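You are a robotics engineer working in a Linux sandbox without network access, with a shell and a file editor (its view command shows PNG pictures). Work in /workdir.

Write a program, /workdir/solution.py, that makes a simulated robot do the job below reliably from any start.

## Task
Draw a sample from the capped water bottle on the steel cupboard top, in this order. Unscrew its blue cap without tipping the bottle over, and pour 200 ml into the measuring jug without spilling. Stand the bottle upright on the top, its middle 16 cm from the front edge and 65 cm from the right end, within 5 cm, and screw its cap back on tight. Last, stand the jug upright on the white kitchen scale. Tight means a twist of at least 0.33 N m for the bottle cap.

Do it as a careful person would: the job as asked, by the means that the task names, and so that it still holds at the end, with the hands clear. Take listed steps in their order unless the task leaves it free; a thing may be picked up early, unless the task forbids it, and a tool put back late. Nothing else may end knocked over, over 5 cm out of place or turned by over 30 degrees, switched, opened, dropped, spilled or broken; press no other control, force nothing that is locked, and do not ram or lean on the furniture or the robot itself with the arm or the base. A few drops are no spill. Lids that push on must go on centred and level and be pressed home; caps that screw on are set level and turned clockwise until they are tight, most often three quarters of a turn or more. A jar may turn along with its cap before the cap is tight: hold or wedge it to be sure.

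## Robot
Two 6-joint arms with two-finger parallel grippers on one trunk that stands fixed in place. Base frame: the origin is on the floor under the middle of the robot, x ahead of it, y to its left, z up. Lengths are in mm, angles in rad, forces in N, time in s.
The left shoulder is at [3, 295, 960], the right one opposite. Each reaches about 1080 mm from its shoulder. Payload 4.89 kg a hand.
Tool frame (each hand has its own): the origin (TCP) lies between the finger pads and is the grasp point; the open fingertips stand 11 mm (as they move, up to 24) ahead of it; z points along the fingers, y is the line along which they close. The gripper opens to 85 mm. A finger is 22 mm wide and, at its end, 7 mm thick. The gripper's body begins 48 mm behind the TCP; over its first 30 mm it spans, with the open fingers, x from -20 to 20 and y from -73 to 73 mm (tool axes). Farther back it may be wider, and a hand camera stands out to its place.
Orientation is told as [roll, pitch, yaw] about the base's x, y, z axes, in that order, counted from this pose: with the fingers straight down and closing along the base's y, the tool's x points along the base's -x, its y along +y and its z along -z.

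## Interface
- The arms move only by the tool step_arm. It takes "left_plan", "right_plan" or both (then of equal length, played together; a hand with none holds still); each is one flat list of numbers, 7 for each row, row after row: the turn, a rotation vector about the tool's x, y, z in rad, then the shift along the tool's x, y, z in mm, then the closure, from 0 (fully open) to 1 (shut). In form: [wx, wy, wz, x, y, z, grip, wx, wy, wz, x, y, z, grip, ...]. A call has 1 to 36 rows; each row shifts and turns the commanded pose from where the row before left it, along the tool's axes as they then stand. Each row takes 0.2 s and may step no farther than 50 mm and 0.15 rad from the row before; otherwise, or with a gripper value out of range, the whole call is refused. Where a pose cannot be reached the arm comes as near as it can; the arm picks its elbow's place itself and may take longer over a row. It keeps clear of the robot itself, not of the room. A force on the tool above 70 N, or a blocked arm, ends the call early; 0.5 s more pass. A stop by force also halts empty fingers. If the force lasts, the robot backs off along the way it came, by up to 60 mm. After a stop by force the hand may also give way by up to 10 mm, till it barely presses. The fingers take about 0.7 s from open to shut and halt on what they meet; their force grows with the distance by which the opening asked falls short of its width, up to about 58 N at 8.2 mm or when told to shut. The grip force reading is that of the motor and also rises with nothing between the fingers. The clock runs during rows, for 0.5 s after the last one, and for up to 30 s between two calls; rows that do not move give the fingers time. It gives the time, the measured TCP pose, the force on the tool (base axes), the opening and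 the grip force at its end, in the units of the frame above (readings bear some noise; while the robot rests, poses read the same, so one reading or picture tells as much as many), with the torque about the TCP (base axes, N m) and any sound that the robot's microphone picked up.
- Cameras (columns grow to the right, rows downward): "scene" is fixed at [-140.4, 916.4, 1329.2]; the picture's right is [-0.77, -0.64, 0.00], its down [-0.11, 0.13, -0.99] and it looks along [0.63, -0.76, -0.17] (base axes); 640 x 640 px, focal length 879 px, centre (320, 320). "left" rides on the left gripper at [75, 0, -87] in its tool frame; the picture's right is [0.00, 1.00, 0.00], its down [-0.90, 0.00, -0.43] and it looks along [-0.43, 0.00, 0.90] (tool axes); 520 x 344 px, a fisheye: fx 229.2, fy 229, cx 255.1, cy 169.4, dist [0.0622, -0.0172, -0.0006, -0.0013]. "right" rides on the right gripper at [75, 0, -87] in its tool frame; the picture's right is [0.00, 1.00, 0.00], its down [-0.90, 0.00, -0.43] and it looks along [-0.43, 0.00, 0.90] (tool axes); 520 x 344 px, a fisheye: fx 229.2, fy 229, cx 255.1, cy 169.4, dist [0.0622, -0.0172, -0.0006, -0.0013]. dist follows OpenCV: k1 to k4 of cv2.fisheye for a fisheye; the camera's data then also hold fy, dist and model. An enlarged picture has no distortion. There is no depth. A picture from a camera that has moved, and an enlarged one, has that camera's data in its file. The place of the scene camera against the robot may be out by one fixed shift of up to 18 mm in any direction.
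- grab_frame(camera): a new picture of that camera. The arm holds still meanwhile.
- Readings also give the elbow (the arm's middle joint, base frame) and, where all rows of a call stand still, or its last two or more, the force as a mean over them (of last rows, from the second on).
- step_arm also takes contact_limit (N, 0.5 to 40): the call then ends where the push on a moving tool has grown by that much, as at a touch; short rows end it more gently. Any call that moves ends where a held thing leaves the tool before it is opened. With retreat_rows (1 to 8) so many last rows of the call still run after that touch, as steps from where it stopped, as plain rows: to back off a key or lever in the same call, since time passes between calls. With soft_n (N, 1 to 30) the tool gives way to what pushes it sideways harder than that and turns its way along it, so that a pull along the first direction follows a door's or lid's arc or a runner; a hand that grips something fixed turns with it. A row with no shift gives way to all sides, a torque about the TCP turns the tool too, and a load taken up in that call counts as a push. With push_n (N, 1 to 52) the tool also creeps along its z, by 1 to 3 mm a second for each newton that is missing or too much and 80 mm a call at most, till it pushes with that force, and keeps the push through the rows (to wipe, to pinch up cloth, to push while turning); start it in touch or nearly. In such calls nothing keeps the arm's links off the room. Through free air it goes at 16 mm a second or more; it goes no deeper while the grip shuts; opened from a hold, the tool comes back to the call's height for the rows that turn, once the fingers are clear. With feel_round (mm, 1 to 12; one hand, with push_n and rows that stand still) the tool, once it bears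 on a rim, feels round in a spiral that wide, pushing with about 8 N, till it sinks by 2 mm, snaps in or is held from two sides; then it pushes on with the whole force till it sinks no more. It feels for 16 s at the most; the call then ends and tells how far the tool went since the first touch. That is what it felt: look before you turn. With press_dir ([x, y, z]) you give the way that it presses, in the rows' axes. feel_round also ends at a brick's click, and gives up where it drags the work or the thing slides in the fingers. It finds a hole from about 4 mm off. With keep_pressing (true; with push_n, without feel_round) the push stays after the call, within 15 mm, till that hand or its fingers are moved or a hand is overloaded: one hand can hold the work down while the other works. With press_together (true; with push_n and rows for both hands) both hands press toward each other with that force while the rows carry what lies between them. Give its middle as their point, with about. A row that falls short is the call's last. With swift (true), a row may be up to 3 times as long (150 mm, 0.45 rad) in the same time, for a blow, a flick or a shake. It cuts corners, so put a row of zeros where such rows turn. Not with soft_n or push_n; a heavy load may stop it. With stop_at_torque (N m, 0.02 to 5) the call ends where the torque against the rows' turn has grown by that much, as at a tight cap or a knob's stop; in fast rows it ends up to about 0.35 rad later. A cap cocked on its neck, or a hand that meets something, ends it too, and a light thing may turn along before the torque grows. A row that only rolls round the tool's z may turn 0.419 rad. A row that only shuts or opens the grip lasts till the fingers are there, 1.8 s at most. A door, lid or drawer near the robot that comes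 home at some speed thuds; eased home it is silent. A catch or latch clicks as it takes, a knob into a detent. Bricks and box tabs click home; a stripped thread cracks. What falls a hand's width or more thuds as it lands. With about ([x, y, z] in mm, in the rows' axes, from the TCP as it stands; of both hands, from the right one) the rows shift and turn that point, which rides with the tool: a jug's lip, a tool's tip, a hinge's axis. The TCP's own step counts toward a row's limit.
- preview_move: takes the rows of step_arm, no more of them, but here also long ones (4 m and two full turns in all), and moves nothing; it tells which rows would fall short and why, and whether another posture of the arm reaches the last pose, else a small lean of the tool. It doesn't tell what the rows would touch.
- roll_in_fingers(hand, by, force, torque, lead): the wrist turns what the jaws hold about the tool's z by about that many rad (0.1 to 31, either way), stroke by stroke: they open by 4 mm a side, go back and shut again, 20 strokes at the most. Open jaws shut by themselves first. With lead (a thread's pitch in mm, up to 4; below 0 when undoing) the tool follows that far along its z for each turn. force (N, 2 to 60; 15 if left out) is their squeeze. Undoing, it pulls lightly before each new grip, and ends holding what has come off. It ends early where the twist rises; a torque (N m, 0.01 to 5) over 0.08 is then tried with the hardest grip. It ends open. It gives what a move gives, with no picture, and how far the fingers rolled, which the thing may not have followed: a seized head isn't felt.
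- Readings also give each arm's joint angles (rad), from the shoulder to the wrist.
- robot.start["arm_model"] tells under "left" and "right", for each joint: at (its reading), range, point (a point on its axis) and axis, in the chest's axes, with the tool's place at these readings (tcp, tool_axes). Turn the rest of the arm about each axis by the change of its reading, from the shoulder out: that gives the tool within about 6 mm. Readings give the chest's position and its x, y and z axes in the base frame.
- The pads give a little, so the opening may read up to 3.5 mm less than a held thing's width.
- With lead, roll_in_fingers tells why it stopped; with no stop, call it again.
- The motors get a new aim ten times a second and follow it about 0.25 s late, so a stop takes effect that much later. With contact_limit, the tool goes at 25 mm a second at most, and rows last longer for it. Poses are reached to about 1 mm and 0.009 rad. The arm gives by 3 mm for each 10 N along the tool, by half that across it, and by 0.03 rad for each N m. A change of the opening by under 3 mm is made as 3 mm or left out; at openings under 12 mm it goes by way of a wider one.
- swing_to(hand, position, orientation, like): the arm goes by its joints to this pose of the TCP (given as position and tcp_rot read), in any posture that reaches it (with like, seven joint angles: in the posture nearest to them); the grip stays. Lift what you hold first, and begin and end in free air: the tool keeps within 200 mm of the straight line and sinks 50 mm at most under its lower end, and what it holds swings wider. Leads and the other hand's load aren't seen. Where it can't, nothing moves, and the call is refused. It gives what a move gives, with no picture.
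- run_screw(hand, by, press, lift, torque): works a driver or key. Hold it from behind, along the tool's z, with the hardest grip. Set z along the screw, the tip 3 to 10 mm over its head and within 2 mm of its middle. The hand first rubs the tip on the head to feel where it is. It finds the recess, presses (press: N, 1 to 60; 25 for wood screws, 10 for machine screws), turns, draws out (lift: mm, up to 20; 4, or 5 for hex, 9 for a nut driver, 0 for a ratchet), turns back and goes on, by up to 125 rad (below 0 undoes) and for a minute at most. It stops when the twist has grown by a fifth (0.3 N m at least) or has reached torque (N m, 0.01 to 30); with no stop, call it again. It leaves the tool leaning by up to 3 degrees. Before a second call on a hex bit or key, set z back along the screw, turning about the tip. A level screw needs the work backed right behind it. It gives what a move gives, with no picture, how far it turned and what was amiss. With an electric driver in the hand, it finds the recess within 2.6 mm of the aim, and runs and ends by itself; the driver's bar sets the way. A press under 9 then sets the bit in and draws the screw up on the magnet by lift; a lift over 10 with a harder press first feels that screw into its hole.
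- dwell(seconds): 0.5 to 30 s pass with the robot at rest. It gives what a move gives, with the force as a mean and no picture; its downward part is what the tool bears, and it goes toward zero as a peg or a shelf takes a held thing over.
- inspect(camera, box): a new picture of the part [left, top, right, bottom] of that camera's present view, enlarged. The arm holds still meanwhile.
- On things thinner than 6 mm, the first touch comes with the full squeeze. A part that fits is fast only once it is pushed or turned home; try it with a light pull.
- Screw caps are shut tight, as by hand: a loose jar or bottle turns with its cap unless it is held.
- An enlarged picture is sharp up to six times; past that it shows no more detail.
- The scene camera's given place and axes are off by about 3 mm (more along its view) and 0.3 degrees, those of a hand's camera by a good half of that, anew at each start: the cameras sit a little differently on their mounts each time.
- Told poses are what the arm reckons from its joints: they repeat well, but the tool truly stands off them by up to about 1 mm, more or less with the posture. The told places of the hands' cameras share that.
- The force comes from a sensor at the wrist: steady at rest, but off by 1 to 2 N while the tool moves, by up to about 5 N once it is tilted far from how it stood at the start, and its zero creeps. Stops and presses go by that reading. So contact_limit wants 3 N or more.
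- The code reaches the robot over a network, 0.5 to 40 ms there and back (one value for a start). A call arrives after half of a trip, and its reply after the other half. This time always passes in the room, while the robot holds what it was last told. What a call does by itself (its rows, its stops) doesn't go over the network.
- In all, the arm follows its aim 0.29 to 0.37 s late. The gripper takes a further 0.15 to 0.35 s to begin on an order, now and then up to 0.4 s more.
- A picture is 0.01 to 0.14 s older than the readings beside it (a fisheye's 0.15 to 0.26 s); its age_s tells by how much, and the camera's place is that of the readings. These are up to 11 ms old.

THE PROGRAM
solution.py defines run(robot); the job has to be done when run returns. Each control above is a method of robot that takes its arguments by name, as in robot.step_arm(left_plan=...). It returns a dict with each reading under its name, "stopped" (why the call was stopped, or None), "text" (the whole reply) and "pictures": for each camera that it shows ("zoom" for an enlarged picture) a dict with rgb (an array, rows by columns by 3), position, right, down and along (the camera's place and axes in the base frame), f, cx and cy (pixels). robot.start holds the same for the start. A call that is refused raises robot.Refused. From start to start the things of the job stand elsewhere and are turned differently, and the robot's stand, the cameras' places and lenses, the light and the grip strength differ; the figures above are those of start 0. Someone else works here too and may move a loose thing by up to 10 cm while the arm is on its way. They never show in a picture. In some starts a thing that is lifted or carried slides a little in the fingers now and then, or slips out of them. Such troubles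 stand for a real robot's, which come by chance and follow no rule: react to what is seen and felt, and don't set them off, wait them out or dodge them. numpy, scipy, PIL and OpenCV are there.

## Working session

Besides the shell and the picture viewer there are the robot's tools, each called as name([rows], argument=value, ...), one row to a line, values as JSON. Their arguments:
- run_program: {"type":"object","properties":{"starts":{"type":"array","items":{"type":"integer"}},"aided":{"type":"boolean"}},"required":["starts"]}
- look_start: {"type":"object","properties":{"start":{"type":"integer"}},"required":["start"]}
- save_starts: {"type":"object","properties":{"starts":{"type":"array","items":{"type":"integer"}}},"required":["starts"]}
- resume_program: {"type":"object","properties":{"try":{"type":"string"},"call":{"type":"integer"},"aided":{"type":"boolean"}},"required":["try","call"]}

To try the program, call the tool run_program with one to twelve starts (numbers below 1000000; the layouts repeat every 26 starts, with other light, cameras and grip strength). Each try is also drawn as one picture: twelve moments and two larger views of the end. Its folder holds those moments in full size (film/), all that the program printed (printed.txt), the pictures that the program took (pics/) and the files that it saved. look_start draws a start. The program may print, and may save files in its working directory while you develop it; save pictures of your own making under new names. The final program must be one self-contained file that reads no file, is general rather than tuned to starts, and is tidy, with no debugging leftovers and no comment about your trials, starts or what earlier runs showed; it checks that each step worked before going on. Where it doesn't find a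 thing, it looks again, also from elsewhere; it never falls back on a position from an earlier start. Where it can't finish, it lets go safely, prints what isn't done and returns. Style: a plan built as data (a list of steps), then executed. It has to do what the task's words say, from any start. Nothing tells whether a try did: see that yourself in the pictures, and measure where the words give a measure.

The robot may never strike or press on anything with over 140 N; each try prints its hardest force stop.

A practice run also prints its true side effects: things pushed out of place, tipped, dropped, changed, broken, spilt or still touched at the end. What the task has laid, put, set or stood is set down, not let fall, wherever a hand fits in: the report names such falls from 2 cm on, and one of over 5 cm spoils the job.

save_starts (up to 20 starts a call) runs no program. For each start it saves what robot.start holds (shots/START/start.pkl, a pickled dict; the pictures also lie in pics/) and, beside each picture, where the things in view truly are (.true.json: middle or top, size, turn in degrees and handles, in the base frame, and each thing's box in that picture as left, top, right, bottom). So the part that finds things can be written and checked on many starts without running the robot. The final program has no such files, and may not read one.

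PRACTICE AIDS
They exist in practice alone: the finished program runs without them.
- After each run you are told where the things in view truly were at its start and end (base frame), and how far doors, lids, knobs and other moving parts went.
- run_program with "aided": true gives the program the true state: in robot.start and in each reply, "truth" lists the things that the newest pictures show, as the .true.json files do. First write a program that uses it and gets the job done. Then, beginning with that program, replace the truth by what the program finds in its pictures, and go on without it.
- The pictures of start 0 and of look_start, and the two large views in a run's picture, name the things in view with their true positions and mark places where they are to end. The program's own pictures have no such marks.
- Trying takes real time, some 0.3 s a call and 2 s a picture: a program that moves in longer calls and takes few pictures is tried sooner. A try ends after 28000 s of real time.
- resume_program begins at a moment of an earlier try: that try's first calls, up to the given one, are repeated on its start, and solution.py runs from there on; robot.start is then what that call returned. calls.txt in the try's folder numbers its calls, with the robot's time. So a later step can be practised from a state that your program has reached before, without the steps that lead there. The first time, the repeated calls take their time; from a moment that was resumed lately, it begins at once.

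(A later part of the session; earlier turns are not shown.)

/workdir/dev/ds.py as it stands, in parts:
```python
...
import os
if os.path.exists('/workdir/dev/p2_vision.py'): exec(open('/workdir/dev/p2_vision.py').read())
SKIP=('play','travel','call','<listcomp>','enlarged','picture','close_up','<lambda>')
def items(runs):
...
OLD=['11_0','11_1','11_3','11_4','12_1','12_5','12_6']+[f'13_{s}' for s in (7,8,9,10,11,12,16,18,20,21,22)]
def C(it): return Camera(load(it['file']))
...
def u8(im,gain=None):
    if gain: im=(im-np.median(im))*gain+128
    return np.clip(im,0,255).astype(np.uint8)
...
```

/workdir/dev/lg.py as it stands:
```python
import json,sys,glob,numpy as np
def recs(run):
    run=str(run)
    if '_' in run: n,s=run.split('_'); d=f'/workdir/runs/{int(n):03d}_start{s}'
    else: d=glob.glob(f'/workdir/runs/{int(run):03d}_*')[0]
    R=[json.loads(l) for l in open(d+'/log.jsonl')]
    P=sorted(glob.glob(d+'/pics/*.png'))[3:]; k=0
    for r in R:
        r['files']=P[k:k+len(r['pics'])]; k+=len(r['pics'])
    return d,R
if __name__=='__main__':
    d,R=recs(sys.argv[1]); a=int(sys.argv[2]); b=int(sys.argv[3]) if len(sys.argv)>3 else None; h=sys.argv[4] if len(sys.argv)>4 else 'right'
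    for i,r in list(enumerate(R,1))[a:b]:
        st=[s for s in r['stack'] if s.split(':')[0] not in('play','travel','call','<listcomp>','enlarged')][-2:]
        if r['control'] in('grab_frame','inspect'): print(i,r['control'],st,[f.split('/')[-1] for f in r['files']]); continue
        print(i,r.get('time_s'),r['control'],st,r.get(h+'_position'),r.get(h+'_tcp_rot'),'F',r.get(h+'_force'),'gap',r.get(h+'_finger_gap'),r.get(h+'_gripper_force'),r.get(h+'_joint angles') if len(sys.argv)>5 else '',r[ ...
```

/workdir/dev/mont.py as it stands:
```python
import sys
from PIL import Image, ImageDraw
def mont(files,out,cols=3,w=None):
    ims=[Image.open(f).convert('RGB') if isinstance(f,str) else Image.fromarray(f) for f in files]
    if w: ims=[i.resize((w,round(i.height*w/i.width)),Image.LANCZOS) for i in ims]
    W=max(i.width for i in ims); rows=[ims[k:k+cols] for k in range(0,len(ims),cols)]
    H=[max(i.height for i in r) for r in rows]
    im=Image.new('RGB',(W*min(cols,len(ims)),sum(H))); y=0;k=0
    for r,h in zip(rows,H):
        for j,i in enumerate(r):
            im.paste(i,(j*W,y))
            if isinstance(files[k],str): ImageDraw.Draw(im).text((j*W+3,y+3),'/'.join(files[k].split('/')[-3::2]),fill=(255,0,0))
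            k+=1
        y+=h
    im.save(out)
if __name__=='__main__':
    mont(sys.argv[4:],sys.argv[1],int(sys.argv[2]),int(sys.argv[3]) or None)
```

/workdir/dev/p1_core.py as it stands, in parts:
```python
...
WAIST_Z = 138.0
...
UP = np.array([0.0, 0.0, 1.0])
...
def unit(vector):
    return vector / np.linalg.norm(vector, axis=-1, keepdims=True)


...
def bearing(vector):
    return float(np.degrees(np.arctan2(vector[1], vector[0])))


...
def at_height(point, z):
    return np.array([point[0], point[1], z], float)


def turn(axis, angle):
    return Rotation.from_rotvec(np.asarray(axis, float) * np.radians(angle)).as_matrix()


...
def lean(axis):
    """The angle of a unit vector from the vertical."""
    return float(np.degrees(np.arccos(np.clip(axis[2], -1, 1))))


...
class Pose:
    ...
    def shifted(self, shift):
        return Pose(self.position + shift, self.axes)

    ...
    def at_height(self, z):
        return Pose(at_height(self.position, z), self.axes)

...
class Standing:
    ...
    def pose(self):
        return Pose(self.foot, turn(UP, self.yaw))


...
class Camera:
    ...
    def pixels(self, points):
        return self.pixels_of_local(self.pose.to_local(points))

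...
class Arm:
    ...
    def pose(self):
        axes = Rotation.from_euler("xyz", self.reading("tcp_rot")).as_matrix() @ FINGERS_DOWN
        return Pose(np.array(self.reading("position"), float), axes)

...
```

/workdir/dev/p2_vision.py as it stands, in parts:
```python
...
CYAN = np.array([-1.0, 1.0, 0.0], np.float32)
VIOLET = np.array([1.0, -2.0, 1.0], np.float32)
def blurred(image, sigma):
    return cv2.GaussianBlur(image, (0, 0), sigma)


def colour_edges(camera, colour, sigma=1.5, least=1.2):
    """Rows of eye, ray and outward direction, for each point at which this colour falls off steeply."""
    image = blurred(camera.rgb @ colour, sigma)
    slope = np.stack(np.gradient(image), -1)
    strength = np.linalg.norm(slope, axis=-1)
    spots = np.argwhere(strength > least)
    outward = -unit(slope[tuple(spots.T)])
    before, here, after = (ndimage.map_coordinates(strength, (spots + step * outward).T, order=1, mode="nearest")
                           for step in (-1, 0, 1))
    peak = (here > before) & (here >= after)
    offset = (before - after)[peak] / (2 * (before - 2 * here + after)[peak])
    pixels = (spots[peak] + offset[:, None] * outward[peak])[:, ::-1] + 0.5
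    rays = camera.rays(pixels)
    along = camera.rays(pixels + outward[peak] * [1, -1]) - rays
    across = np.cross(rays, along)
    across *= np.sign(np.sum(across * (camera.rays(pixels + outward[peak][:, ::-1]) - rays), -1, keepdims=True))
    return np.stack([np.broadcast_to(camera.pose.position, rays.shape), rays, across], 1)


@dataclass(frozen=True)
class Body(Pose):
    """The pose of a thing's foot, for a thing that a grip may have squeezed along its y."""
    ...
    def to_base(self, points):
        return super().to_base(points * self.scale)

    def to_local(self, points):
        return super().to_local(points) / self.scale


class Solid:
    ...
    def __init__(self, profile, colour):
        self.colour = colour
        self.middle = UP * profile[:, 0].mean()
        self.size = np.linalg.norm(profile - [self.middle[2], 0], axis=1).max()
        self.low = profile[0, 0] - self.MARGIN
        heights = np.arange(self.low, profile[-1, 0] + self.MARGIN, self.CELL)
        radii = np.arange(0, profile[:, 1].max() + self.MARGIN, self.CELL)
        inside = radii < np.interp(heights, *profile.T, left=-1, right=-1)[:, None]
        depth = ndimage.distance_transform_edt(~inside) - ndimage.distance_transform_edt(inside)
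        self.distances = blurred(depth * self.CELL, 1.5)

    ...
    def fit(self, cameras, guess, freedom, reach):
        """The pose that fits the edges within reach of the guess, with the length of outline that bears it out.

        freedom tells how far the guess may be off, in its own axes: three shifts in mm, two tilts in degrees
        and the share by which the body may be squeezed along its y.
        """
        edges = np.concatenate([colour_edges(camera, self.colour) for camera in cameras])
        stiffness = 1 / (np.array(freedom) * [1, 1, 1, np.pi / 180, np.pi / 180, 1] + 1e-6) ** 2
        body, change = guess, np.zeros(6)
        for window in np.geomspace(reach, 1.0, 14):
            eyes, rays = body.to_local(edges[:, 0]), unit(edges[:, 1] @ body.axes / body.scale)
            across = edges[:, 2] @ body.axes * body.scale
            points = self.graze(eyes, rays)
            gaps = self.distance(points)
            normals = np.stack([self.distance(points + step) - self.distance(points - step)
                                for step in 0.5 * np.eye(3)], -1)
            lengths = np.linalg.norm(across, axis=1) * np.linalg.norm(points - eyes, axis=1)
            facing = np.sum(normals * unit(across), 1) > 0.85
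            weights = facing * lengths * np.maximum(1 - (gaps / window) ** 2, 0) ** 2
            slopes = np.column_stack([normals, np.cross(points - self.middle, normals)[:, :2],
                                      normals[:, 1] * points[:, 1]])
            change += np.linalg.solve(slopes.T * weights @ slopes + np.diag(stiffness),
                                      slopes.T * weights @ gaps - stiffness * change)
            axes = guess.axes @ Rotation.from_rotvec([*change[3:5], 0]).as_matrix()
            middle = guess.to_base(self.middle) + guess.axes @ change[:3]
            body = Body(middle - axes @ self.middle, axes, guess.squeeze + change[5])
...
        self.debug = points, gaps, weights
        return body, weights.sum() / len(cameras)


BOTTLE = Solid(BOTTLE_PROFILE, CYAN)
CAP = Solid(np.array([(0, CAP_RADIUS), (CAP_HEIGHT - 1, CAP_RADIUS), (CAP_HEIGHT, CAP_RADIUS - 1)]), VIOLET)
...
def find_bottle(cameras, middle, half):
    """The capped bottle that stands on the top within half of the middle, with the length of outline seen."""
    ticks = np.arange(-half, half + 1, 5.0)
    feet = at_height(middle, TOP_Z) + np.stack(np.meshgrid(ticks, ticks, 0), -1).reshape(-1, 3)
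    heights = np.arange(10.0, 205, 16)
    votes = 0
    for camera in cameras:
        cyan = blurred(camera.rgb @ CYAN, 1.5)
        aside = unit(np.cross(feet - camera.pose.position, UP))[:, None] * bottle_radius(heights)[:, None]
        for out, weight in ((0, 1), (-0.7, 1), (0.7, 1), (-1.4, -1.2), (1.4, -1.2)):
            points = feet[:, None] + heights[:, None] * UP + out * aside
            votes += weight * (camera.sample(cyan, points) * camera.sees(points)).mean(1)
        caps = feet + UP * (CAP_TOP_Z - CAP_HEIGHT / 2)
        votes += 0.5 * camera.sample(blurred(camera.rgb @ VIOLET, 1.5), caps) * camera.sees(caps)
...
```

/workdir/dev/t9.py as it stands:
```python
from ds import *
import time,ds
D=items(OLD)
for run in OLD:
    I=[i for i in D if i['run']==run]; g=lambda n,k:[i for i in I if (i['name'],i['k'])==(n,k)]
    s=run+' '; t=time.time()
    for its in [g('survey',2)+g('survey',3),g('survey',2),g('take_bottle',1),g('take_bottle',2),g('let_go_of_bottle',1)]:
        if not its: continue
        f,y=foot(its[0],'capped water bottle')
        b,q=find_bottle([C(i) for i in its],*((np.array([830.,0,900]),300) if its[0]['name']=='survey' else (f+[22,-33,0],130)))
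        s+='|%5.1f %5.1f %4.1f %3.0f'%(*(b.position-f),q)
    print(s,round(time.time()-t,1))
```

View /tmp/a.png

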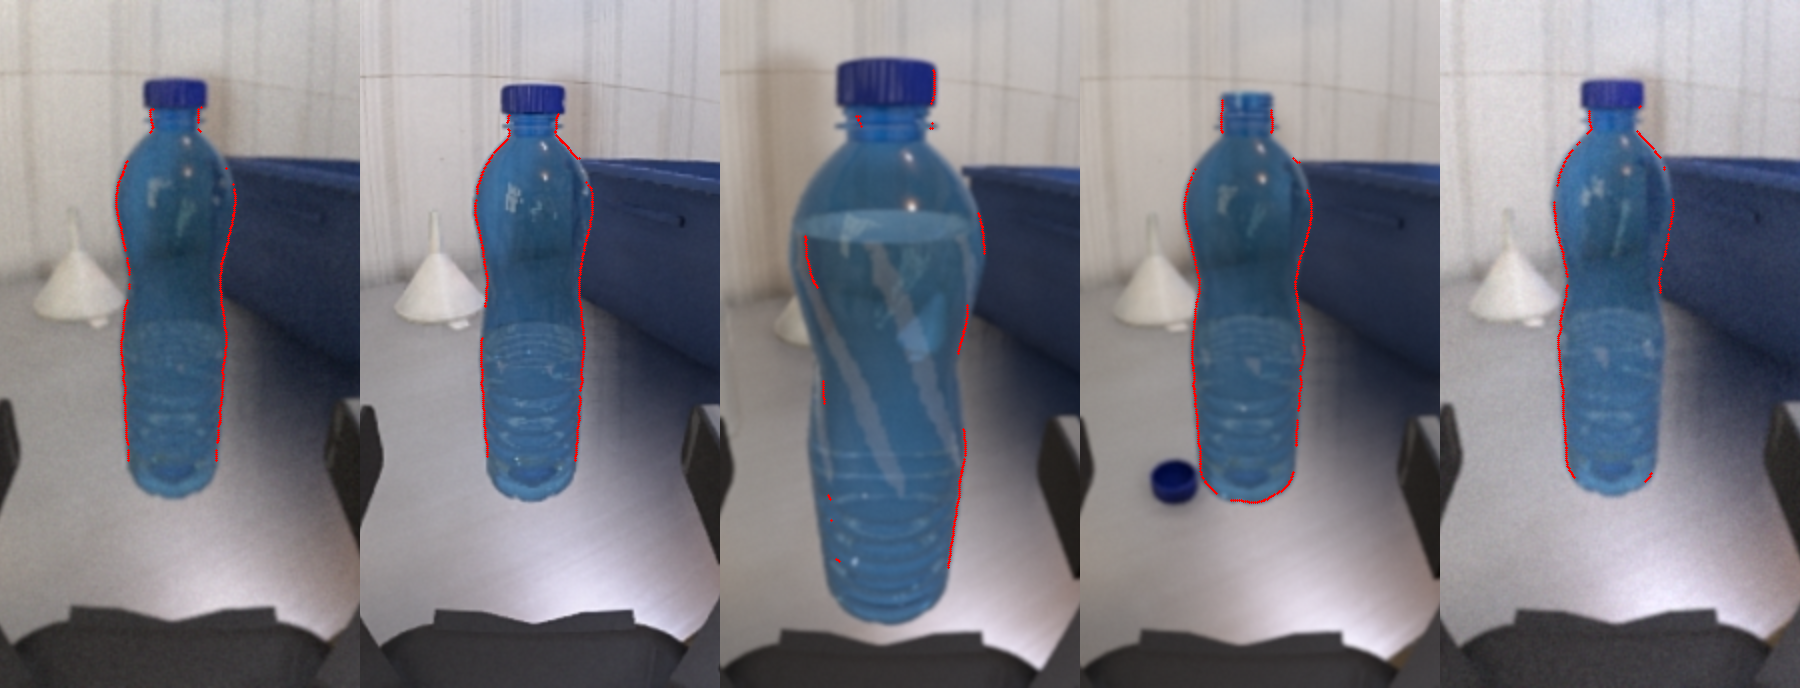

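```bash
cd /workdir/dev; python - <<'E'
s=open('p2_vision.py').read()
s=s.replace("((0, 1), (-0.7, 1), (0.7, 1), (-1.4, -1.2), (1.4, -1.2))","((-0.8, 1), (0.8, 1), (-1.25, -0.8), (1.25, -0.8))")
s=s.replace("votes += 0.5 * camera","votes += 0.3 * camera")
s=s.replace("    return BOTTLE.fit(cameras, Body(feet[votes.argmax()], np.eye(3)), (20, 20, 0.1, 0.05, 0.05, 0), 12)","""    fits = [BOTTLE.fit(cameras, Body(foot, np.eye(3)), (20, 20, 0.5, 0.1, 0.1, 0), 10)
            for foot in feet[np.argsort(-votes)[:4]]]
    return max(fits, key=lambda fit: fit[1])""")
open('p2_vision.py','w').write(s)
E
python t9.py; cat > t11.py <<'E'
from ds import *
D=items(OLD)
for run in OLD:
    I=[i for i in D if i['run']==run]; g=lambda n,k:[i for i in I if (i['name'],i['k'])==(n,k)]
    s=run+' '; r=[]
    for k in (1,2):
        it=g('unscrew_cap/centre_over',k)[0]; f,y=foot(it,'bottle cap')
        b,q=CAP.fit([C(it)],Body(f+[3,2,0],np.eye(3)),(10,10,.1,.05,.05,0),8); r.append(b.position-f); s+='|%5.1f %5.1f %3.0f'%(*((b.position-f)@it['right'].axes)[:2],q)
    s+=' cap %5.1f %5.1f '%tuple(np.mean(r,0)[:2]); r=[]
    for k in (1,2):
        it=g('screw_cap_on/centre_over',k)
        if not it: break
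        it=it[0]; f,y=foot(it,'capped water bottle'); ax=turn(UP,bearing(it['left'].axes[:,2]))
        b,q=BOTTLE.fit([C(it)],Body(f+[2,-2,0],ax,.89),(5,5,.1,.05,.05,.04),5); m=b.to_base(UP*234)-f; r.append(m); s+='|%5.1f %5.1f %.2f %3.0f'%(*(m@it['right'].axes)[:2],b.squeeze,q)
    if r: s+=' mouth %5.1f %5.1f '%tuple(np.mean(r,0)[:2])
    print(s)
E
python t11.py
```

```text
11_0 | -1.6   0.2  0.1 209| -1.6  -0.0  0.4 210| -0.5   3.2  0.9 324| -0.9   3.3  2.0 341| -0.5   3.3  0.9 347 2.1
11_1 | -1.8   1.0 -0.5 145| -2.1   0.3  0.6 195|  0.1   0.8 -1.2 336| -1.1   0.7  0.4 308 2.0
11_3 | -0.5   2.2  0.9 197| -0.5   2.0  0.8 212| -1.2  -0.7  1.4 279| -1.8  -0.1  2.2 343|  8.1  -6.4  1.0 205 2.3
11_4 |  0.7   0.3  1.0 166|  1.3   0.6  0.5 177| -2.3  -0.6  1.7 321| -2.2  -1.1  2.1 316|  0.2  -1.7  1.6 325 2.5
12_1 | -1.8   1.0 -0.5 145| -2.1   0.3  0.6 195|  0.0   0.9 -1.5 313| -1.1   0.7  0.2 320|  4.4   0.9 -0.5 289 2.3
12_5 |  0.5   4.5  0.7 140|  1.2   4.5  0.7 183|  0.3   0.9  0.3 313|  0.3   0.8  1.0 369|  1.5   0.6  0.2 331 2.3
12_6 | -2.1  -1.0  1.4 153| -1.0  -0.8  0.8 149| -2.3   2.2  0.4 357| -2.4   2.2  1.2 352| -2.2   1.9  0.6 327 2.0
13_7 |  0.7   3.1 -0.1 196|  0.8   2.9  0.2 195|  1.6  -2.4  0.9 343|  0.6  -2.7  1.5 332|  1.1  -1.9  0.8 323 2.0
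13_8 | -0.5   3.6  2.0 172|  0.7   3.9  0.5 176| -1.2   0.9 -1.0 366| -1.6   0.9 -0.1 362| -0.4  -0.5 -0.9 342 2.2
13_9 | -4.3  -0.2  0.7 172| -4.2  -0.5  0.7 184| -1.3  -2.2  1.4 302| -2.4  -1.4  2.6 336| 12.0 -10.1  1.6 288 2.2
13_10 | -1.7   1.4  0.3 191| -1.8   0.9  0.5 194|  0.1  -2.6 -0.5 301| -0.7  -1.8  0.5 348| -0.0  -2.1  0.0 340 2.0
13_11 | -2.6   3.0  0.9 154| -2.8   3.0  0.4 175| -1.3   1.3  0.2 368| -1.7   1.0  1.2 367| 13.6  -7.0 -0.6 287 2.3
13_12 | -1.3   1.8  0.2 177| -0.9   1.8  0.5 220|  0.8   0.0 -0.4 329| -0.2   0.2 -0.0 341|  0.7  -0.0 -0.3 321 2.1
13_16 | -1.7   0.4 -0.3 162| -2.0   0.3 -0.0 229| -0.7  -0.0 -2.3 307| -1.2   0.2 -1.4 350| -1.1   0.0 -1.5 337 2.1
13_18 |  1.4  -2.5  0.9 151|  1.9  -2.2  0.5 229|  3.5   1.9 -1.5 308|  1.6   1.7 -0.8 332 1.4
13_20 | -0.5   1.2  0.1 215| -0.6   1.4 -0.1 220| -1.2   0.4 -0.3 312| -1.8   0.7  0.4 357| -1.1   0.1 -0.4 348 2.0
13_21 |  1.7   1.0  1.8 135|  2.9   2.6  0.1 212| -0.7   3.5  0.2 326| -1.7   3.8  1.9 331 1.7
13_22 | -2.2   2.4  0.6 177| -2.3   1.5  0.6 188| -3.3   2.4 -0.7 280| -3.2   2.2 -0.4 316| -3.7   3.3 -1.7 343 2.4
11_0 |  3.1  -0.8  66|  0.3  -0.2  65 cap   0.7  -1.2 |  0.4   0.4 0.90  95|  0.4  -1.8 0.90 107 mouth  -0.4  -0.7 
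11_1 |  2.1   1.3  77|  1.6  -0.1  82 cap  -0.6  -0.5 
11_3 | -0.2   0.6 109|  2.2   1.2  99 cap  -0.0   1.3 | -1.4   0.3 0.86  89| -0.1   1.2 0.86  83 mouth   0.2   1.2 
11_4 | -0.4   0.0  93|  1.4  -0.6  81 cap  -0.6   0.8 | -1.9  -1.4 0.88  87|  0.5   0.4 0.87  82 mouth   0.1   1.5 
12_1 |  1.5   0.8  78|  2.0   0.5  81 cap  -0.2   0.2 |  0.2   0.7 0.91  79|  0.4   1.1 0.89  96 mouth  -0.7   0.2 
12_5 | -1.1   0.6 108| -0.4   2.3 105 cap   0.7   0.6 | -3.9  -1.0 0.91  87| -2.6   3.2 0.90  90 mouth   1.4   1.5 
12_6 |  0.8  -2.5 110|  1.4  -0.2 110 cap   1.0   0.6 | -0.7  -3.1 0.93  88|  0.6  -0.6 0.91  76 mouth   0.6   0.8 
13_7 |  0.6  -0.8  69|  3.1   0.5  69 cap   0.3   1.4 |  0.3  -0.1 0.89  90|  1.7   0.7 0.89 111 mouth   0.5   0.9 
13_8 | -0.6   1.2 108| -1.0   0.6 107 cap  -0.2  -0.3 | -2.8   1.6 0.90  91| -0.4  -0.7 0.89  89 mouth  -0.8   0.4 
13_9 | -0.7   0.2 107|  1.3  -1.9 109 cap  -1.4   0.6 | -2.4   0.9 0.86  85| -0.6  -2.1 0.86  91 mouth  -1.7   0.7 
13_10 |  1.1   2.1 107|  1.4   0.6  92 cap  -0.8  -0.1 | -1.0   3.1 1.03 115|  1.1   0.9 1.03 126 mouth  -0.9   0.9 
13_11 |  0.4   3.4  82|  1.6   3.5  79 cap  -0.2   0.6 | -1.8   2.0 0.85  91| -0.9   4.2 0.81  80 mouth   0.4   1.0 
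13_12 |  1.4   1.3  92|  3.1   0.4  80 cap  -0.7   0.7 | -1.0  -1.2 0.91  98|  2.1   2.1 0.90  82 mouth   0.3   1.4 
13_16 |  3.1   3.6  70|  0.8   2.1  65 cap  -0.4  -1.3 |  1.6  -3.0 1.04  23| -2.0   2.1 0.87  89 mouth   2.4  -1.1 
13_18 |  1.7  -0.8  82| -0.5  -2.0  76 cap  -0.2  -1.2 
13_20 |  1.9   0.4  59|  1.7  -1.1  57 cap  -0.7  -0.3 |  1.3   0.4 0.89 109| -0.8  -0.2 0.89 109 mouth  -0.2  -0.3 
13_21 |  1.5  -0.9  60|  0.5  -0.8  54 cap   0.2  -0.5 
13_22 | -2.6   0.2 103|  1.5  -0.6 105 cap  -0.8   1.9 | -4.8   1.3 1.04 100| -2.2  -0.8 1.00  90 mouth  -0.4   1.5 
```

```bash
cd /workdir/dev; cat > t12.py <<'E'
from ds import *
D=items(OLD); ims=[]
def CC(it,e):
    c=C(it); c.pose=c.pose.shifted(-it['right'].axes@e); return c
for run in OLD:
    I=[i for i in D if i['run']==run]; g=lambda n,k:[i for i in I if (i['name'],i['k'])==(n,k)]
    s=run+' '; P=[];A=[]
    for k in (1,2):
        it=g('unscrew_cap/centre_over',k)[0]; f,y=foot(it,'bottle cap')
        b,q=CAP.fit([C(it)],Body(f+[3,2,0],np.eye(3)),(10,10,5,.05,.05,0),8); P.append(b.position); A.append(it['right'].axes); s+=' %3.0f'%q
    m=at_height(np.mean(P,0),1123); e=np.mean([(p-m)@a for p,a in zip(P,A)],0); s+=' m %4.1f %4.1f e %4.1f %4.1f %4.1f'%(*(m-f)[:2],*e)
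    for it in g('unscrew_cap',1)+g('screw_cap_on/pick_up_cap',5)+g('screw_cap_on',1):
        if 'bottle cap' not in it['now']: continue
        t=it['right']; c=CC(it,e); tr=t.to_local(it['now']['bottle cap']['centre'])
        b,q=CAP.fit([c],Body(t.to_base([0,0,23]),t.axes@np.diag([1,-1,-1.])),(3,2,3,.5,3,0),5); loc=t.to_local(b.to_base(UP*7))
        s+=' |%4.1f %4.1f %4.1f (%4.1f %4.1f %4.1f) t%4.1f/%s %3.0f'%(*loc,*(loc-tr),lean(b.axes[:,2]),it['now']['bottle cap']['tilt'],q)
        if run in('13_7','13_11','13_20'):
            pts,gg,w=CAP.debug; im=u8(c.rgb*1.5).copy()
            for u in c.pixels(b.to_base(pts[w>0])): cv2.circle(im,tuple((u).astype(int)),1,(255,0,0),-1)
            ims.append(im)
    print(s)
mont(ims,'/tmp/a.png',3,400)
E
python t12.py
```

```text
11_0  101  41 m  0.5  0.0 e  1.0 -0.4  0.2 |-2.5  0.6 13.5 (-2.1  0.6  4.0) t 3.0/1  81 |-3.9 -0.7 11.0 (-3.7 -0.8  4.3) t 0.6/2  94
11_1   87 106 m -0.6 -0.6 e  0.7  0.6  0.9 | 1.6 -0.3 21.3 ( 1.8  0.1 12.8) t 0.9/0  22
11_3  108 108 m  0.0  1.0 e  0.6  0.9 -0.2 |-2.2 -0.9 12.3 (-1.8 -1.0  2.9) t 3.2/0  71 |-2.4  0.8  2.7 (-2.2  0.6  1.1) t 0.1/0 106
11_4  102 107 m -0.5  0.5 e -0.4 -0.3  1.6 | 4.4 -1.2 18.7 ( 4.9 -1.5 10.0) t 0.3/0  19 |-0.9  0.7 11.5 (-1.4  0.5  1.9) t 0.8/1  97
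12_1   84 108 m -0.1 -0.0 e  0.7  0.7  0.6 | 4.1 -0.4  8.2 ( 4.5 -0.3 -3.7) t 1.9/0  58 | 6.2  0.6 12.3 ( 6.0 -0.1 -5.6) t 0.8/0  58 | 6.0  0.7 12.4 ( 5.9  0.4 -5.6) t 1.2/0  56
12_5   99 102 m  0.8  0.4 e -0.9  1.4 -0.8 | 6.8  0.0  9.5 ( 6.5 -0.7 -5.5) t 1.8/0  56 | 3.8 -0.4 13.4 ( 3.8  1.0 -4.8) t 0.5/0  51 | 5.5 -0.5 12.0 ( 5.0  0.4 -5.9) t 1.4/0  58
12_6  104 110 m  1.1  0.4 e  1.6 -1.4 -1.9 | 6.6 -0.7  8.8 ( 7.5 -0.7 -6.8) t 1.7/0  60 | 5.1  1.0 11.7 ( 5.0  1.2 -6.0) t 0.7/0  52 | 5.7  0.8 11.7 ( 5.7  0.0 -6.7) t 1.2/0  59
13_7   90 110 m  0.4  1.3 e  0.0 -0.1  2.8 | 6.5 -1.3  8.1 ( 7.2 -1.4 -6.9) t 1.9/0  62 | 5.7  0.8 12.3 ( 5.3  1.1 -5.9) t 0.6/0  58 | 5.6  0.7 11.8 ( 5.6  0.5 -6.2) t 1.1/0  58
13_8  107 107 m -0.2 -0.4 e -0.9  0.9 -0.7 | 5.7 -0.0  8.8 ( 6.2  0.0 -6.8) t 1.4/0  58 | 6.2  0.2 13.0 ( 5.6 -0.3 -4.7) t 1.0/0  55 | 1.4  0.2 18.3 (-0.0  0.1  0.0) t 0.3/0  46
13_9   97 109 m -1.3  0.3 e  0.3 -0.8  0.0 | 2.9 -0.9 11.1 ( 2.5 -0.8 -3.6) t 1.8/0  53 | 6.3  1.2 12.8 ( 7.0  1.2 -5.1) t 0.7/0  57 | 7.4  0.7 12.7 ( 7.7  0.9 -5.6) t 0.8/0  59
13_10  103 107 m -0.6 -0.5 e  0.7  1.3  0.0 | 6.1 -0.8  9.2 ( 6.6 -0.0 -6.3) t 1.8/0  55 | 6.1  1.0 12.1 ( 6.4  0.5 -6.0) t 0.4/0  54 | 6.4  0.7 11.4 ( 7.1  0.1 -6.4) t 1.0/0  56
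13_11   53 100 m  1.0 -1.4 e  2.1  3.1 -2.9 | 2.0 -1.1 16.9 ( 1.5 -1.0  0.4) t 1.3/0  61 | 4.3  0.8 14.5 ( 3.8  1.0 -3.2) t 0.9/0  65 | 4.2  0.8 14.6 ( 4.2  1.5 -3.4) t 1.1/0  59
13_12  101 108 m -0.6  0.4 e  1.3  0.9  1.5 | 6.2 -0.3  8.6 ( 6.7 -0.2 -6.5) t 2.3/0  61 | 5.9  0.3 12.4 ( 6.0  0.8 -5.5) t 0.6/0  54 |-0.4  0.7 15.8 (-0.5  0.6  2.0) t 1.4/0  97
13_16   33 112 m  1.3 -4.4 e  3.0  2.3 -2.2 | 3.4  1.9 13.3 ( 3.5  1.8 -1.2) t 1.8/0  66 | 4.4  0.1 15.9 ( 4.4 -0.2 -1.6) t 0.4/0  66 | 4.1 -0.2 16.4 ( 4.1 -0.1 -1.5) t 1.0/0  58
13_18   81  81 m -0.1 -1.6 e  0.2 -1.4 -0.4 | 6.2  1.3  9.2 ( 6.7  0.7 -5.8) t 1.5/0  63
13_20  103 107 m -0.5 -0.6 e -1.0 -0.2  4.3 | 5.3 -1.2  9.4 ( 5.7 -0.2 -5.0) t 1.9/0  50 | 3.3  1.2 14.7 ( 4.0  0.6 -3.2) t 0.6/0  44 | 6.7  0.5 11.6 ( 6.6  0.1 -6.6) t 1.4/0  57
13_21   93  26 m -0.2  5.8 e  4.1  0.6 -6.6 | 1.8 -0.5 18.4 ( 2.7 -1.1  2.3) t 1.2/0  63
13_22   94 105 m -0.8  1.8 e -0.8 -0.2 -0.4 | 5.7 -0.1  9.2 ( 5.3 -0.9 -5.6) t 2.3/0  58 | 1.9  0.9 17.6 ( 2.1  2.3 -0.7) t 0.3/0  58 | 6.6  0.8 12.6 ( 7.0  1.4 -6.0) t 1.4/0  62
```

View /tmp/a.png

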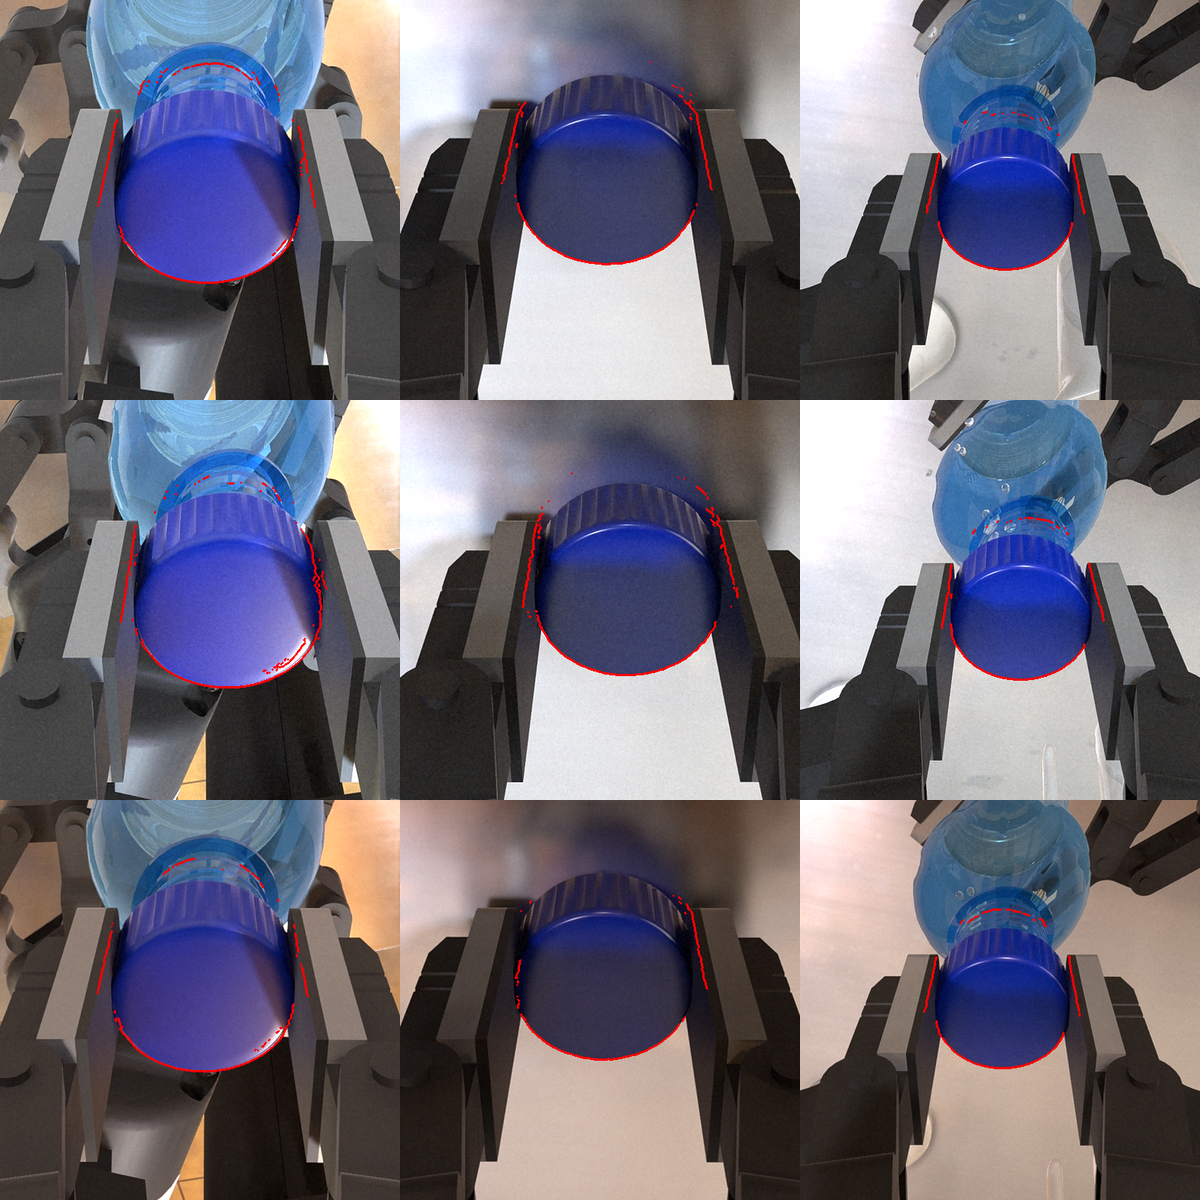

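```bash
cd /workdir/dev; python - <<'E'
s=open('p2_vision.py').read()
a=s.index('def colour_edges'); b=s.index('@dataclass(frozen=True)\nclass Body')
s=s[:a]+'''def colour_edges(camera, colour):
    """The points at which this colour falls off steeply.

    Each has a row of three vectors: the eye, the ray, and the way in which the colour falls, whose length is
    the angle that the point covers. The second result tells how steep each fall is.
    """
    slope = np.stack(np.gradient(blurred(camera.rgb @ colour, SIG)), -1)
    steepness = np.linalg.norm(slope, axis=-1)
    spots = np.argwhere(steepness > 1.0)
    fall = -unit(slope[tuple(spots.T)])
    before, here, after = (ndimage.map_coordinates(steepness, (spots + step * fall).T, order=1, mode="nearest")
                           for step in (-1, 0, 1))
    peak = (here > before) & (here >= after)
    offset = (before - after)[peak] / (2 * (before - 2 * here + after)[peak])
    pixels, fall = (spots[peak] + offset[:, None] * fall[peak])[:, ::-1] + 0.5, fall[peak, ::-1]
    rays = camera.rays(pixels)
    across = np.cross(rays, camera.rays(pixels + fall[:, ::-1] * [1, -1]))
    return np.stack([np.broadcast_to(camera.pose.position, rays.shape), rays, across], 1), here[peak]
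SIG=1.5; PW=2; PC=70

'''+s[b:]
s=s.replace('''        edges = np.concatenate([colour_edges(camera, self.colour) for camera in cameras])
''','''        edges, steepness = map(np.concatenate, zip(*(colour_edges(camera, self.colour) for camera in cameras)))
''')
s=s.replace('''            weights = facing * lengths * np.maximum(1 - (gaps / window) ** 2, 0) ** 2
''','''            weights = facing * lengths * np.maximum(1 - (gaps / window) ** 2, 0) ** 2
            weights *= np.minimum(steepness / self.steep, 1) ** PW
''')
s=s.replace('''            edges = edges[np.abs(gaps) < 2 * window + 4]
''','''            near = np.abs(gaps) < 2 * window + 4
            edges, steepness = edges[near], steepness[near]
''')
s=s.replace("        self.colour = colour\n        self.middle","        self.colour = colour\n        self.steep = 8\n        self.middle")
open('p2_vision.py','w').write(s)
E
python - <<'E'
from ds import *
D=items(['13_20','13_11'])
for it in D:
    if (it['name'],it['k']) in (('unscrew_cap/centre_over',1),('screw_cap_on',1),('screw_cap_on/pick_up_cap',5),('take_bottle',2),('pour',3),('survey',2),('screw_cap_on/centre_over',1)):
        c=C(it)
        for n,col in(('v',VIOLET),('c',CYAN)):
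            e,s=colour_edges(c,col); print(it['run'],it['name'],n,len(s),np.sort(s)[::-1][[50,200,400,min(800,len(s)-1)]].round(1) if len(s)>400 else '')
E
python t12.py
```

```text
13_20 survey v 2593 [11.4  8.   4.2  2.6]
13_20 survey c 4183 [7.  6.  5.2 4. ]
13_20 take_bottle v 11186 [10.5  6.5  5.2  3.8]
13_20 take_bottle c 5233 [8.2 7.4 6.2 5. ]
13_20 unscrew_cap/centre_over v 3240 [11.8 10.1  8.2  2.5]
13_20 unscrew_cap/centre_over c 4941 [7.6 6.2 5.2 4.2]
13_20 pour v 11321 [10.1  6.5  5.   3.5]
13_20 pour c 5158 [9.1 6.7 6.  5.2]
13_20 screw_cap_on/centre_over v 4455 [4.4 3.3 2.9 2.4]
13_20 screw_cap_on/centre_over c 6774 [8.4 6.2 5.4 4.3]
13_20 screw_cap_on/pick_up_cap v 2996 [3.7 3.  2.6 1.8]
13_20 screw_cap_on/pick_up_cap c 2030 [3.1 2.6 2.5 1.9]
13_20 screw_cap_on v 4662 [9.5 6.6 4.1 2.8]
13_20 screw_cap_on c 6300 [7.1 5.  4.4 3.7]
13_11 survey v 8089 [17.7 12.   7.1  3.8]
13_11 survey c 3499 [7.4 6.5 5.3 4.5]
13_11 take_bottle v 4913 [11.   6.9  5.5  3.9]
13_11 take_bottle c 4803 [7.7 7.  6.1 4.9]
13_11 unscrew_cap/centre_over v 8717 [15.1 13.6  9.6  3.7]
13_11 unscrew_cap/centre_over c 4689 [8.4 7.2 5.2 4.2]
13_11 pour v 4892 [11.1  6.9  5.1  3.7]
13_11 pour c 4076 [8.6 6.8 6.1 5.3]
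13_11 screw_cap_on/centre_over v 10806 [4.8 4.  3.6 3. ]
13_11 screw_cap_on/centre_over c 6704 [8.5 7.3 5.8 4.8]
13_11 screw_cap_on/pick_up_cap v 9354 [5.7 5.  4.  2.7]
13_11 screw_cap_on/pick_up_cap c 1117 [2.1 1.7 1.4 1.1]
13_11 screw_cap_on v 9849 [11.4  9.8  7.   3.7]
13_11 screw_cap_on c 4802 [7.5 5.7 4.7 3.5]
11_0  104  99 m  0.8 -1.3 e -0.4 -0.5  2.3 |-1.4  0.6 12.0 (-1.1  0.7  2.5) t 3.3/1  64 |-2.7 -0.7  9.3 (-2.5 -0.7  2.6) t 0.2/2  79
11_1  106 109 m -0.6 -0.4 e  0.4  0.6  1.3 |-2.7 -0.3 11.2 (-2.5  0.1  2.7) t 3.1/0  66
11_3  102  92 m  0.0  1.0 e  0.5  0.9 -0.1 |-2.1 -0.8 11.9 (-1.7 -0.9  2.5) t 2.3/0  48 |-2.8  0.8  3.2 (-2.6  0.6  1.6) t 0.8/0  75
11_4   97  94 m -0.5  0.5 e -0.5 -0.3  1.8 |-1.9 -0.2 11.4 (-1.4 -0.5  2.7) t 3.2/0  55 |-0.8  0.7 11.3 (-1.4  0.6  1.7) t 0.7/1  76
12_1  105 106 m -0.1  0.2 e  0.5  0.7  0.9 |-1.7 -0.2 13.9 (-1.3 -0.1  2.0) t 1.8/0  77 | 1.2  0.6 17.4 ( 1.0 -0.1 -0.5) t 0.1/0  17 |-0.1  0.7 18.7 (-0.3  0.4  0.7) t 0.1/0  78
12_5  102  89 m  0.8  0.4 e -1.0  1.4 -0.5 |-0.0  0.1 16.1 (-0.4 -0.6  1.1) t 1.0/0  70 | 0.5 -0.5 16.6 ( 0.5  0.9 -1.6) t 0.0/0   8 |-1.2 -0.5 18.4 (-1.7  0.4  0.5) t 0.9/0  73
12_6  101  90 m  1.1  0.4 e  1.5 -1.4 -1.8 |-0.4 -0.7 15.6 ( 0.4 -0.7  0.0) t 0.7/0  70 | 0.3  1.0 16.7 ( 0.2  1.2 -1.0) t 0.1/0   6 |-1.0  0.7 18.3 (-1.0 -0.0 -0.1) t 0.5/0  67
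13_7   89  97 m  0.4  1.4 e -0.1 -0.1  3.1 |-1.5 -1.1 16.1 (-0.8 -1.2  1.1) t 1.1/0  73 | 1.0  0.7 17.1 ( 0.6  1.0 -1.1) t 0.1/0  11 |-0.9  0.7 18.5 (-0.9  0.6  0.5) t 0.5/0  72
13_8   98  99 m -0.2 -0.5 e -1.1  0.9 -0.4 |-1.5  0.1 15.7 (-1.0  0.1  0.1) t 0.6/0  75 | 1.5  0.3 17.5 ( 0.9 -0.2 -0.2) t 0.0/0   7 | 0.4  0.3 18.7 (-1.0  0.1  0.4) t 0.2/0  76
13_9  100 103 m -1.3  0.4 e  0.1 -0.8  0.3 |-2.0 -0.3 15.4 (-2.4 -0.2  0.8) t 1.0/0  76 | 1.6  1.1 17.6 ( 2.3  1.1 -0.3) t 0.0/0  13 | 0.6  0.7 19.5 ( 1.0  0.9  1.2) t 0.8/0  75
13_10   98  93 m -0.6 -0.5 e  0.6  1.3  0.1 |-1.1 -0.6 16.0 (-0.6  0.1  0.5) t 1.0/0  66 | 1.2  0.7 17.1 ( 1.4  0.2 -0.9) t 0.3/0  10 |-0.5  0.7 18.4 ( 0.1  0.1  0.6) t 0.6/0  65
13_11   97  92 m -0.0  0.4 e -0.1  3.5  0.8 | 0.3 -0.5 17.0 (-0.3 -0.5  0.5) t 0.8/0  78 | 0.9  0.4 16.9 ( 0.4  0.6 -0.8) t 0.3/0  12 |-0.7  0.5 18.3 (-0.7  1.2  0.3) t 0.7/0  75
13_12   97  93 m -0.6  0.4 e  1.3  0.9  1.7 |-1.1 -0.2 15.8 (-0.5 -0.1  0.7) t 1.1/0  69 | 1.3  0.3 17.2 ( 1.3  0.8 -0.7) t 0.2/0  10 | 0.1  0.8 15.1 (-0.0  0.7  1.3) t 0.9/0  70
13_16  100  97 m -0.2 -1.6 e -0.2  3.0  3.4 |-1.0  1.4 15.6 (-1.0  1.3  1.1) t 1.3/0  77 | 1.2 -0.4 17.2 ( 1.2 -0.7 -0.3) t 0.2/0   8 |-0.1 -0.8 18.7 (-0.1 -0.8  0.8) t 0.6/0  75
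13_18   99  89 m -0.2 -1.5 e -0.7 -1.4  0.7 |-0.4  1.4 15.7 ( 0.1  0.8  0.7) t 0.9/0  71
13_20  102  80 m -0.5 -0.4 e -1.0 -0.2  4.2 |-0.9 -1.2 15.7 (-0.5 -0.1  1.3) t 0.7/0  65 | 1.2  0.5 17.0 ( 1.9 -0.1 -0.9) t 0.5/0   4 |-0.1  0.4 18.5 (-0.2  0.0  0.3) t 1.1/0  49
13_21   99 107 m  0.4 -0.7 e -2.5 -0.6  4.3 |-0.5  0.8 16.8 ( 0.3  0.2  0.7) t 0.8/0  69
13_22  107 104 m -0.8  1.8 e -1.0 -0.2 -0.1 |-0.9 -0.1 15.6 (-1.3 -0.8  0.8) t 1.4/0  68 | 0.8  0.5 18.4 ( 0.9  1.9  0.1) t 0.0/0  38 | 0.2  0.7 18.9 ( 0.6  1.4  0.3) t 0.3/0  80
```

```bash
cd /workdir/dev; sed -i 's/self.steep = 8/self.steep = 6/; s/steepness > 1.0/steepness > 1.8/' p2_vision.py; cat > t13.py <<'E'
from ds import *
D=items(list(G)); ims=[]
PL=np.array([[0,0,1.],[0,-1,0],[1,0,0]])
def CC(it,e):
    c=C(it); c.pose=c.pose.shifted(-it['right'].axes@e); return c
for run in G:
    I=[i for i in D if i['run']==run]; g=lambda n,k:[i for i in I if (i['name'],i['k'])==(n,k)]
    s=run+' '; P=[];A=[]
    for k in (1,2):
        it=g('unscrew_cap/centre_over',k)[0]; f,y=foot(it,'bottle cap')
        b,q=CAP.fit([C(it)],Body(f+[3,2,0],np.eye(3)),(10,10,5,.05,.05,0),8); P.append(b.position); A.append(it['right'].axes)
    m=at_height(np.mean(P,0),1123); e=np.mean([(p-m)@a for p,a in zip(P,A)],0); d0=m-f; s+=' capErr %4.1f %4.1f'%(*d0[:2],)
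    it=g('stand_bottle/set_bottle_down',2)[0]; t=it['left']
    h,n=BOTTLE.fit([C(it)],Body(t.to_base([-WAIST_Z,0,0]),t.axes@PL,.89),[4,2,4,2,2,.05],6)
    its=g('screw_cap_on/centre_over',1)+g('screw_cap_on/centre_over',2); f,y=foot(its[0],'capped water bottle')
    s+=' left %4.1f %4.1f %4.1f t%.1f/%s'%(*(h.to_base(UP*234)-f-UP*234),lean(h.axes[:,2]),its[0]['T']['capped water bottle']['tilt'])
    gs=Body(at_height(h.position,900),h.axes,h.squeeze)
    for sel in ([0],[1],[0,1]):
        b,q=BOTTLE.fit([CC(its[k],e) for k in sel],gs,(5,5,.1 if len(sel)==1 else 1,.05 if len(sel)==1 else 1,.05 if len(sel)==1 else 1,.04),6); m=b.to_base(UP*234)-f
        s+=' |%5.1f %5.1f %.2f %3.0f'%(*m[:2],b.squeeze,q)
        if len(sel)==1 and run in('13_7','13_16','13_11','13_22'):
            c=CC(its[sel[0]],e); pts,gg,w=BOTTLE.debug; im=u8(c.rgb*1.2).copy()
            for u,ww in zip(c.pixels(b.to_base(pts[w>0])),w[w>0]): cv2.circle(im,tuple((u).astype(int)),1,(255,0,0) if ww>.05 else (255,255,0),-1)
            ims.append(im)
    print(s,'z%.1f t%.1f'%(b.position[2]-900,lean(b.axes[:,2])))
mont(ims,'/tmp/a.png',4,450)
E
python t13.py
```

```text
11_0  capErr  0.8 -1.3 left -0.8  3.7  2.3 t0.7/0 |  0.1   0.1 0.91  72 |  0.3  -1.4 0.91  73 |  0.3  -1.7 0.90  74 z1.7 t1.3
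11_3  capErr  0.0  1.0 left -1.9  1.0  2.8 t0.8/0 |  0.2   2.5 0.86  63 |  0.8   0.9 0.86  62 |  0.5   0.6 0.85  64 z1.9 t1.0
11_4  capErr -0.5  0.5 left -0.2 -0.2  2.2 t0.7/0 |  0.5   2.7 0.88  66 |  0.3   1.5 0.88  57 |  1.2   0.7 0.87  63 z1.8 t1.3
12_1  capErr -0.1  0.2 left  0.2  0.3  1.1 t1.1/0 | -0.0   1.3 0.90  72 |  0.4  -0.7 0.89  69 |  0.0  -0.7 0.89  81 z2.0 t1.3
12_5  capErr  0.8  0.4 left  2.8  1.8  1.0 t0.9/0 |  1.8   2.8 0.90  70 |  2.2   1.2 0.90  68 |  1.9   2.2 0.89  70 z1.7 t0.9
12_6  capErr  1.1  0.5 left -0.5  0.9  1.8 t1.3/0 |  1.2   1.3 0.91  73 |  2.1  -0.3 0.91  62 |  1.1   0.4 0.90  74 z1.3 t0.9
13_7  capErr  0.4  1.4 left  1.5 -3.3  1.8 t1.1/0 |  0.2   1.1 0.90  69 |  0.7  -1.9 0.86  53 |  0.2   0.2 0.90  67 z1.5 t1.1
13_8  capErr -0.2 -0.4 left -1.1 -0.5  0.2 t0.4/0 | -0.6   0.7 0.90  70 | -0.3  -0.5 0.89  74 | -0.4  -0.6 0.89  71 z1.4 t0.8
13_9  capErr -1.3  0.4 left -0.6 -2.0  3.4 t0.7/0 | -1.8   1.1 0.85  67 | -1.2  -0.2 0.86  70 | -1.2  -0.1 0.85  69 z1.7 t1.0
13_10  capErr -0.6 -0.5 left -0.9 -1.1  1.2 t0.7/0 | -0.7   0.9 1.03  74 |  0.1  -0.1 1.03  73 | -0.8  -0.4 1.02  72 z1.3 t1.2
13_11  capErr -0.0  0.4 left  0.5  0.7  0.7 t0.9/0 |  0.8   1.6 0.85  75 |  1.4   1.0 0.84  72 |  1.0   0.6 0.84  67 z0.9 t1.1
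13_12  capErr -0.6  0.4 left  2.8  0.1  0.8 t1.4/1 |  1.5   2.1 0.91  66 |  1.2   1.0 0.91  63 |  1.7   0.4 0.91  61 z1.4 t1.7
13_16  capErr -0.2 -1.6 left  1.1 -1.1 -1.6 t0.3/0 | -1.2  -0.7 0.91  62 | -0.6  -2.0 0.90  80 | -1.5  -1.1 0.90  64 z1.3 t0.5
13_20  capErr -0.5 -0.5 left  0.3  0.3  0.1 t0.5/0 | -0.3   0.7 0.91  68 |  0.2  -0.5 0.92  90 | -0.1  -0.1 0.91  79 z1.3 t0.3
13_22  capErr -0.8  1.8 left -0.4  2.2 -0.6 t1.0/0 |  0.1   3.2 1.04  81 |  0.6   1.0 1.03  73 |  0.1   2.6 1.03  80 z1.7 t0.7
```

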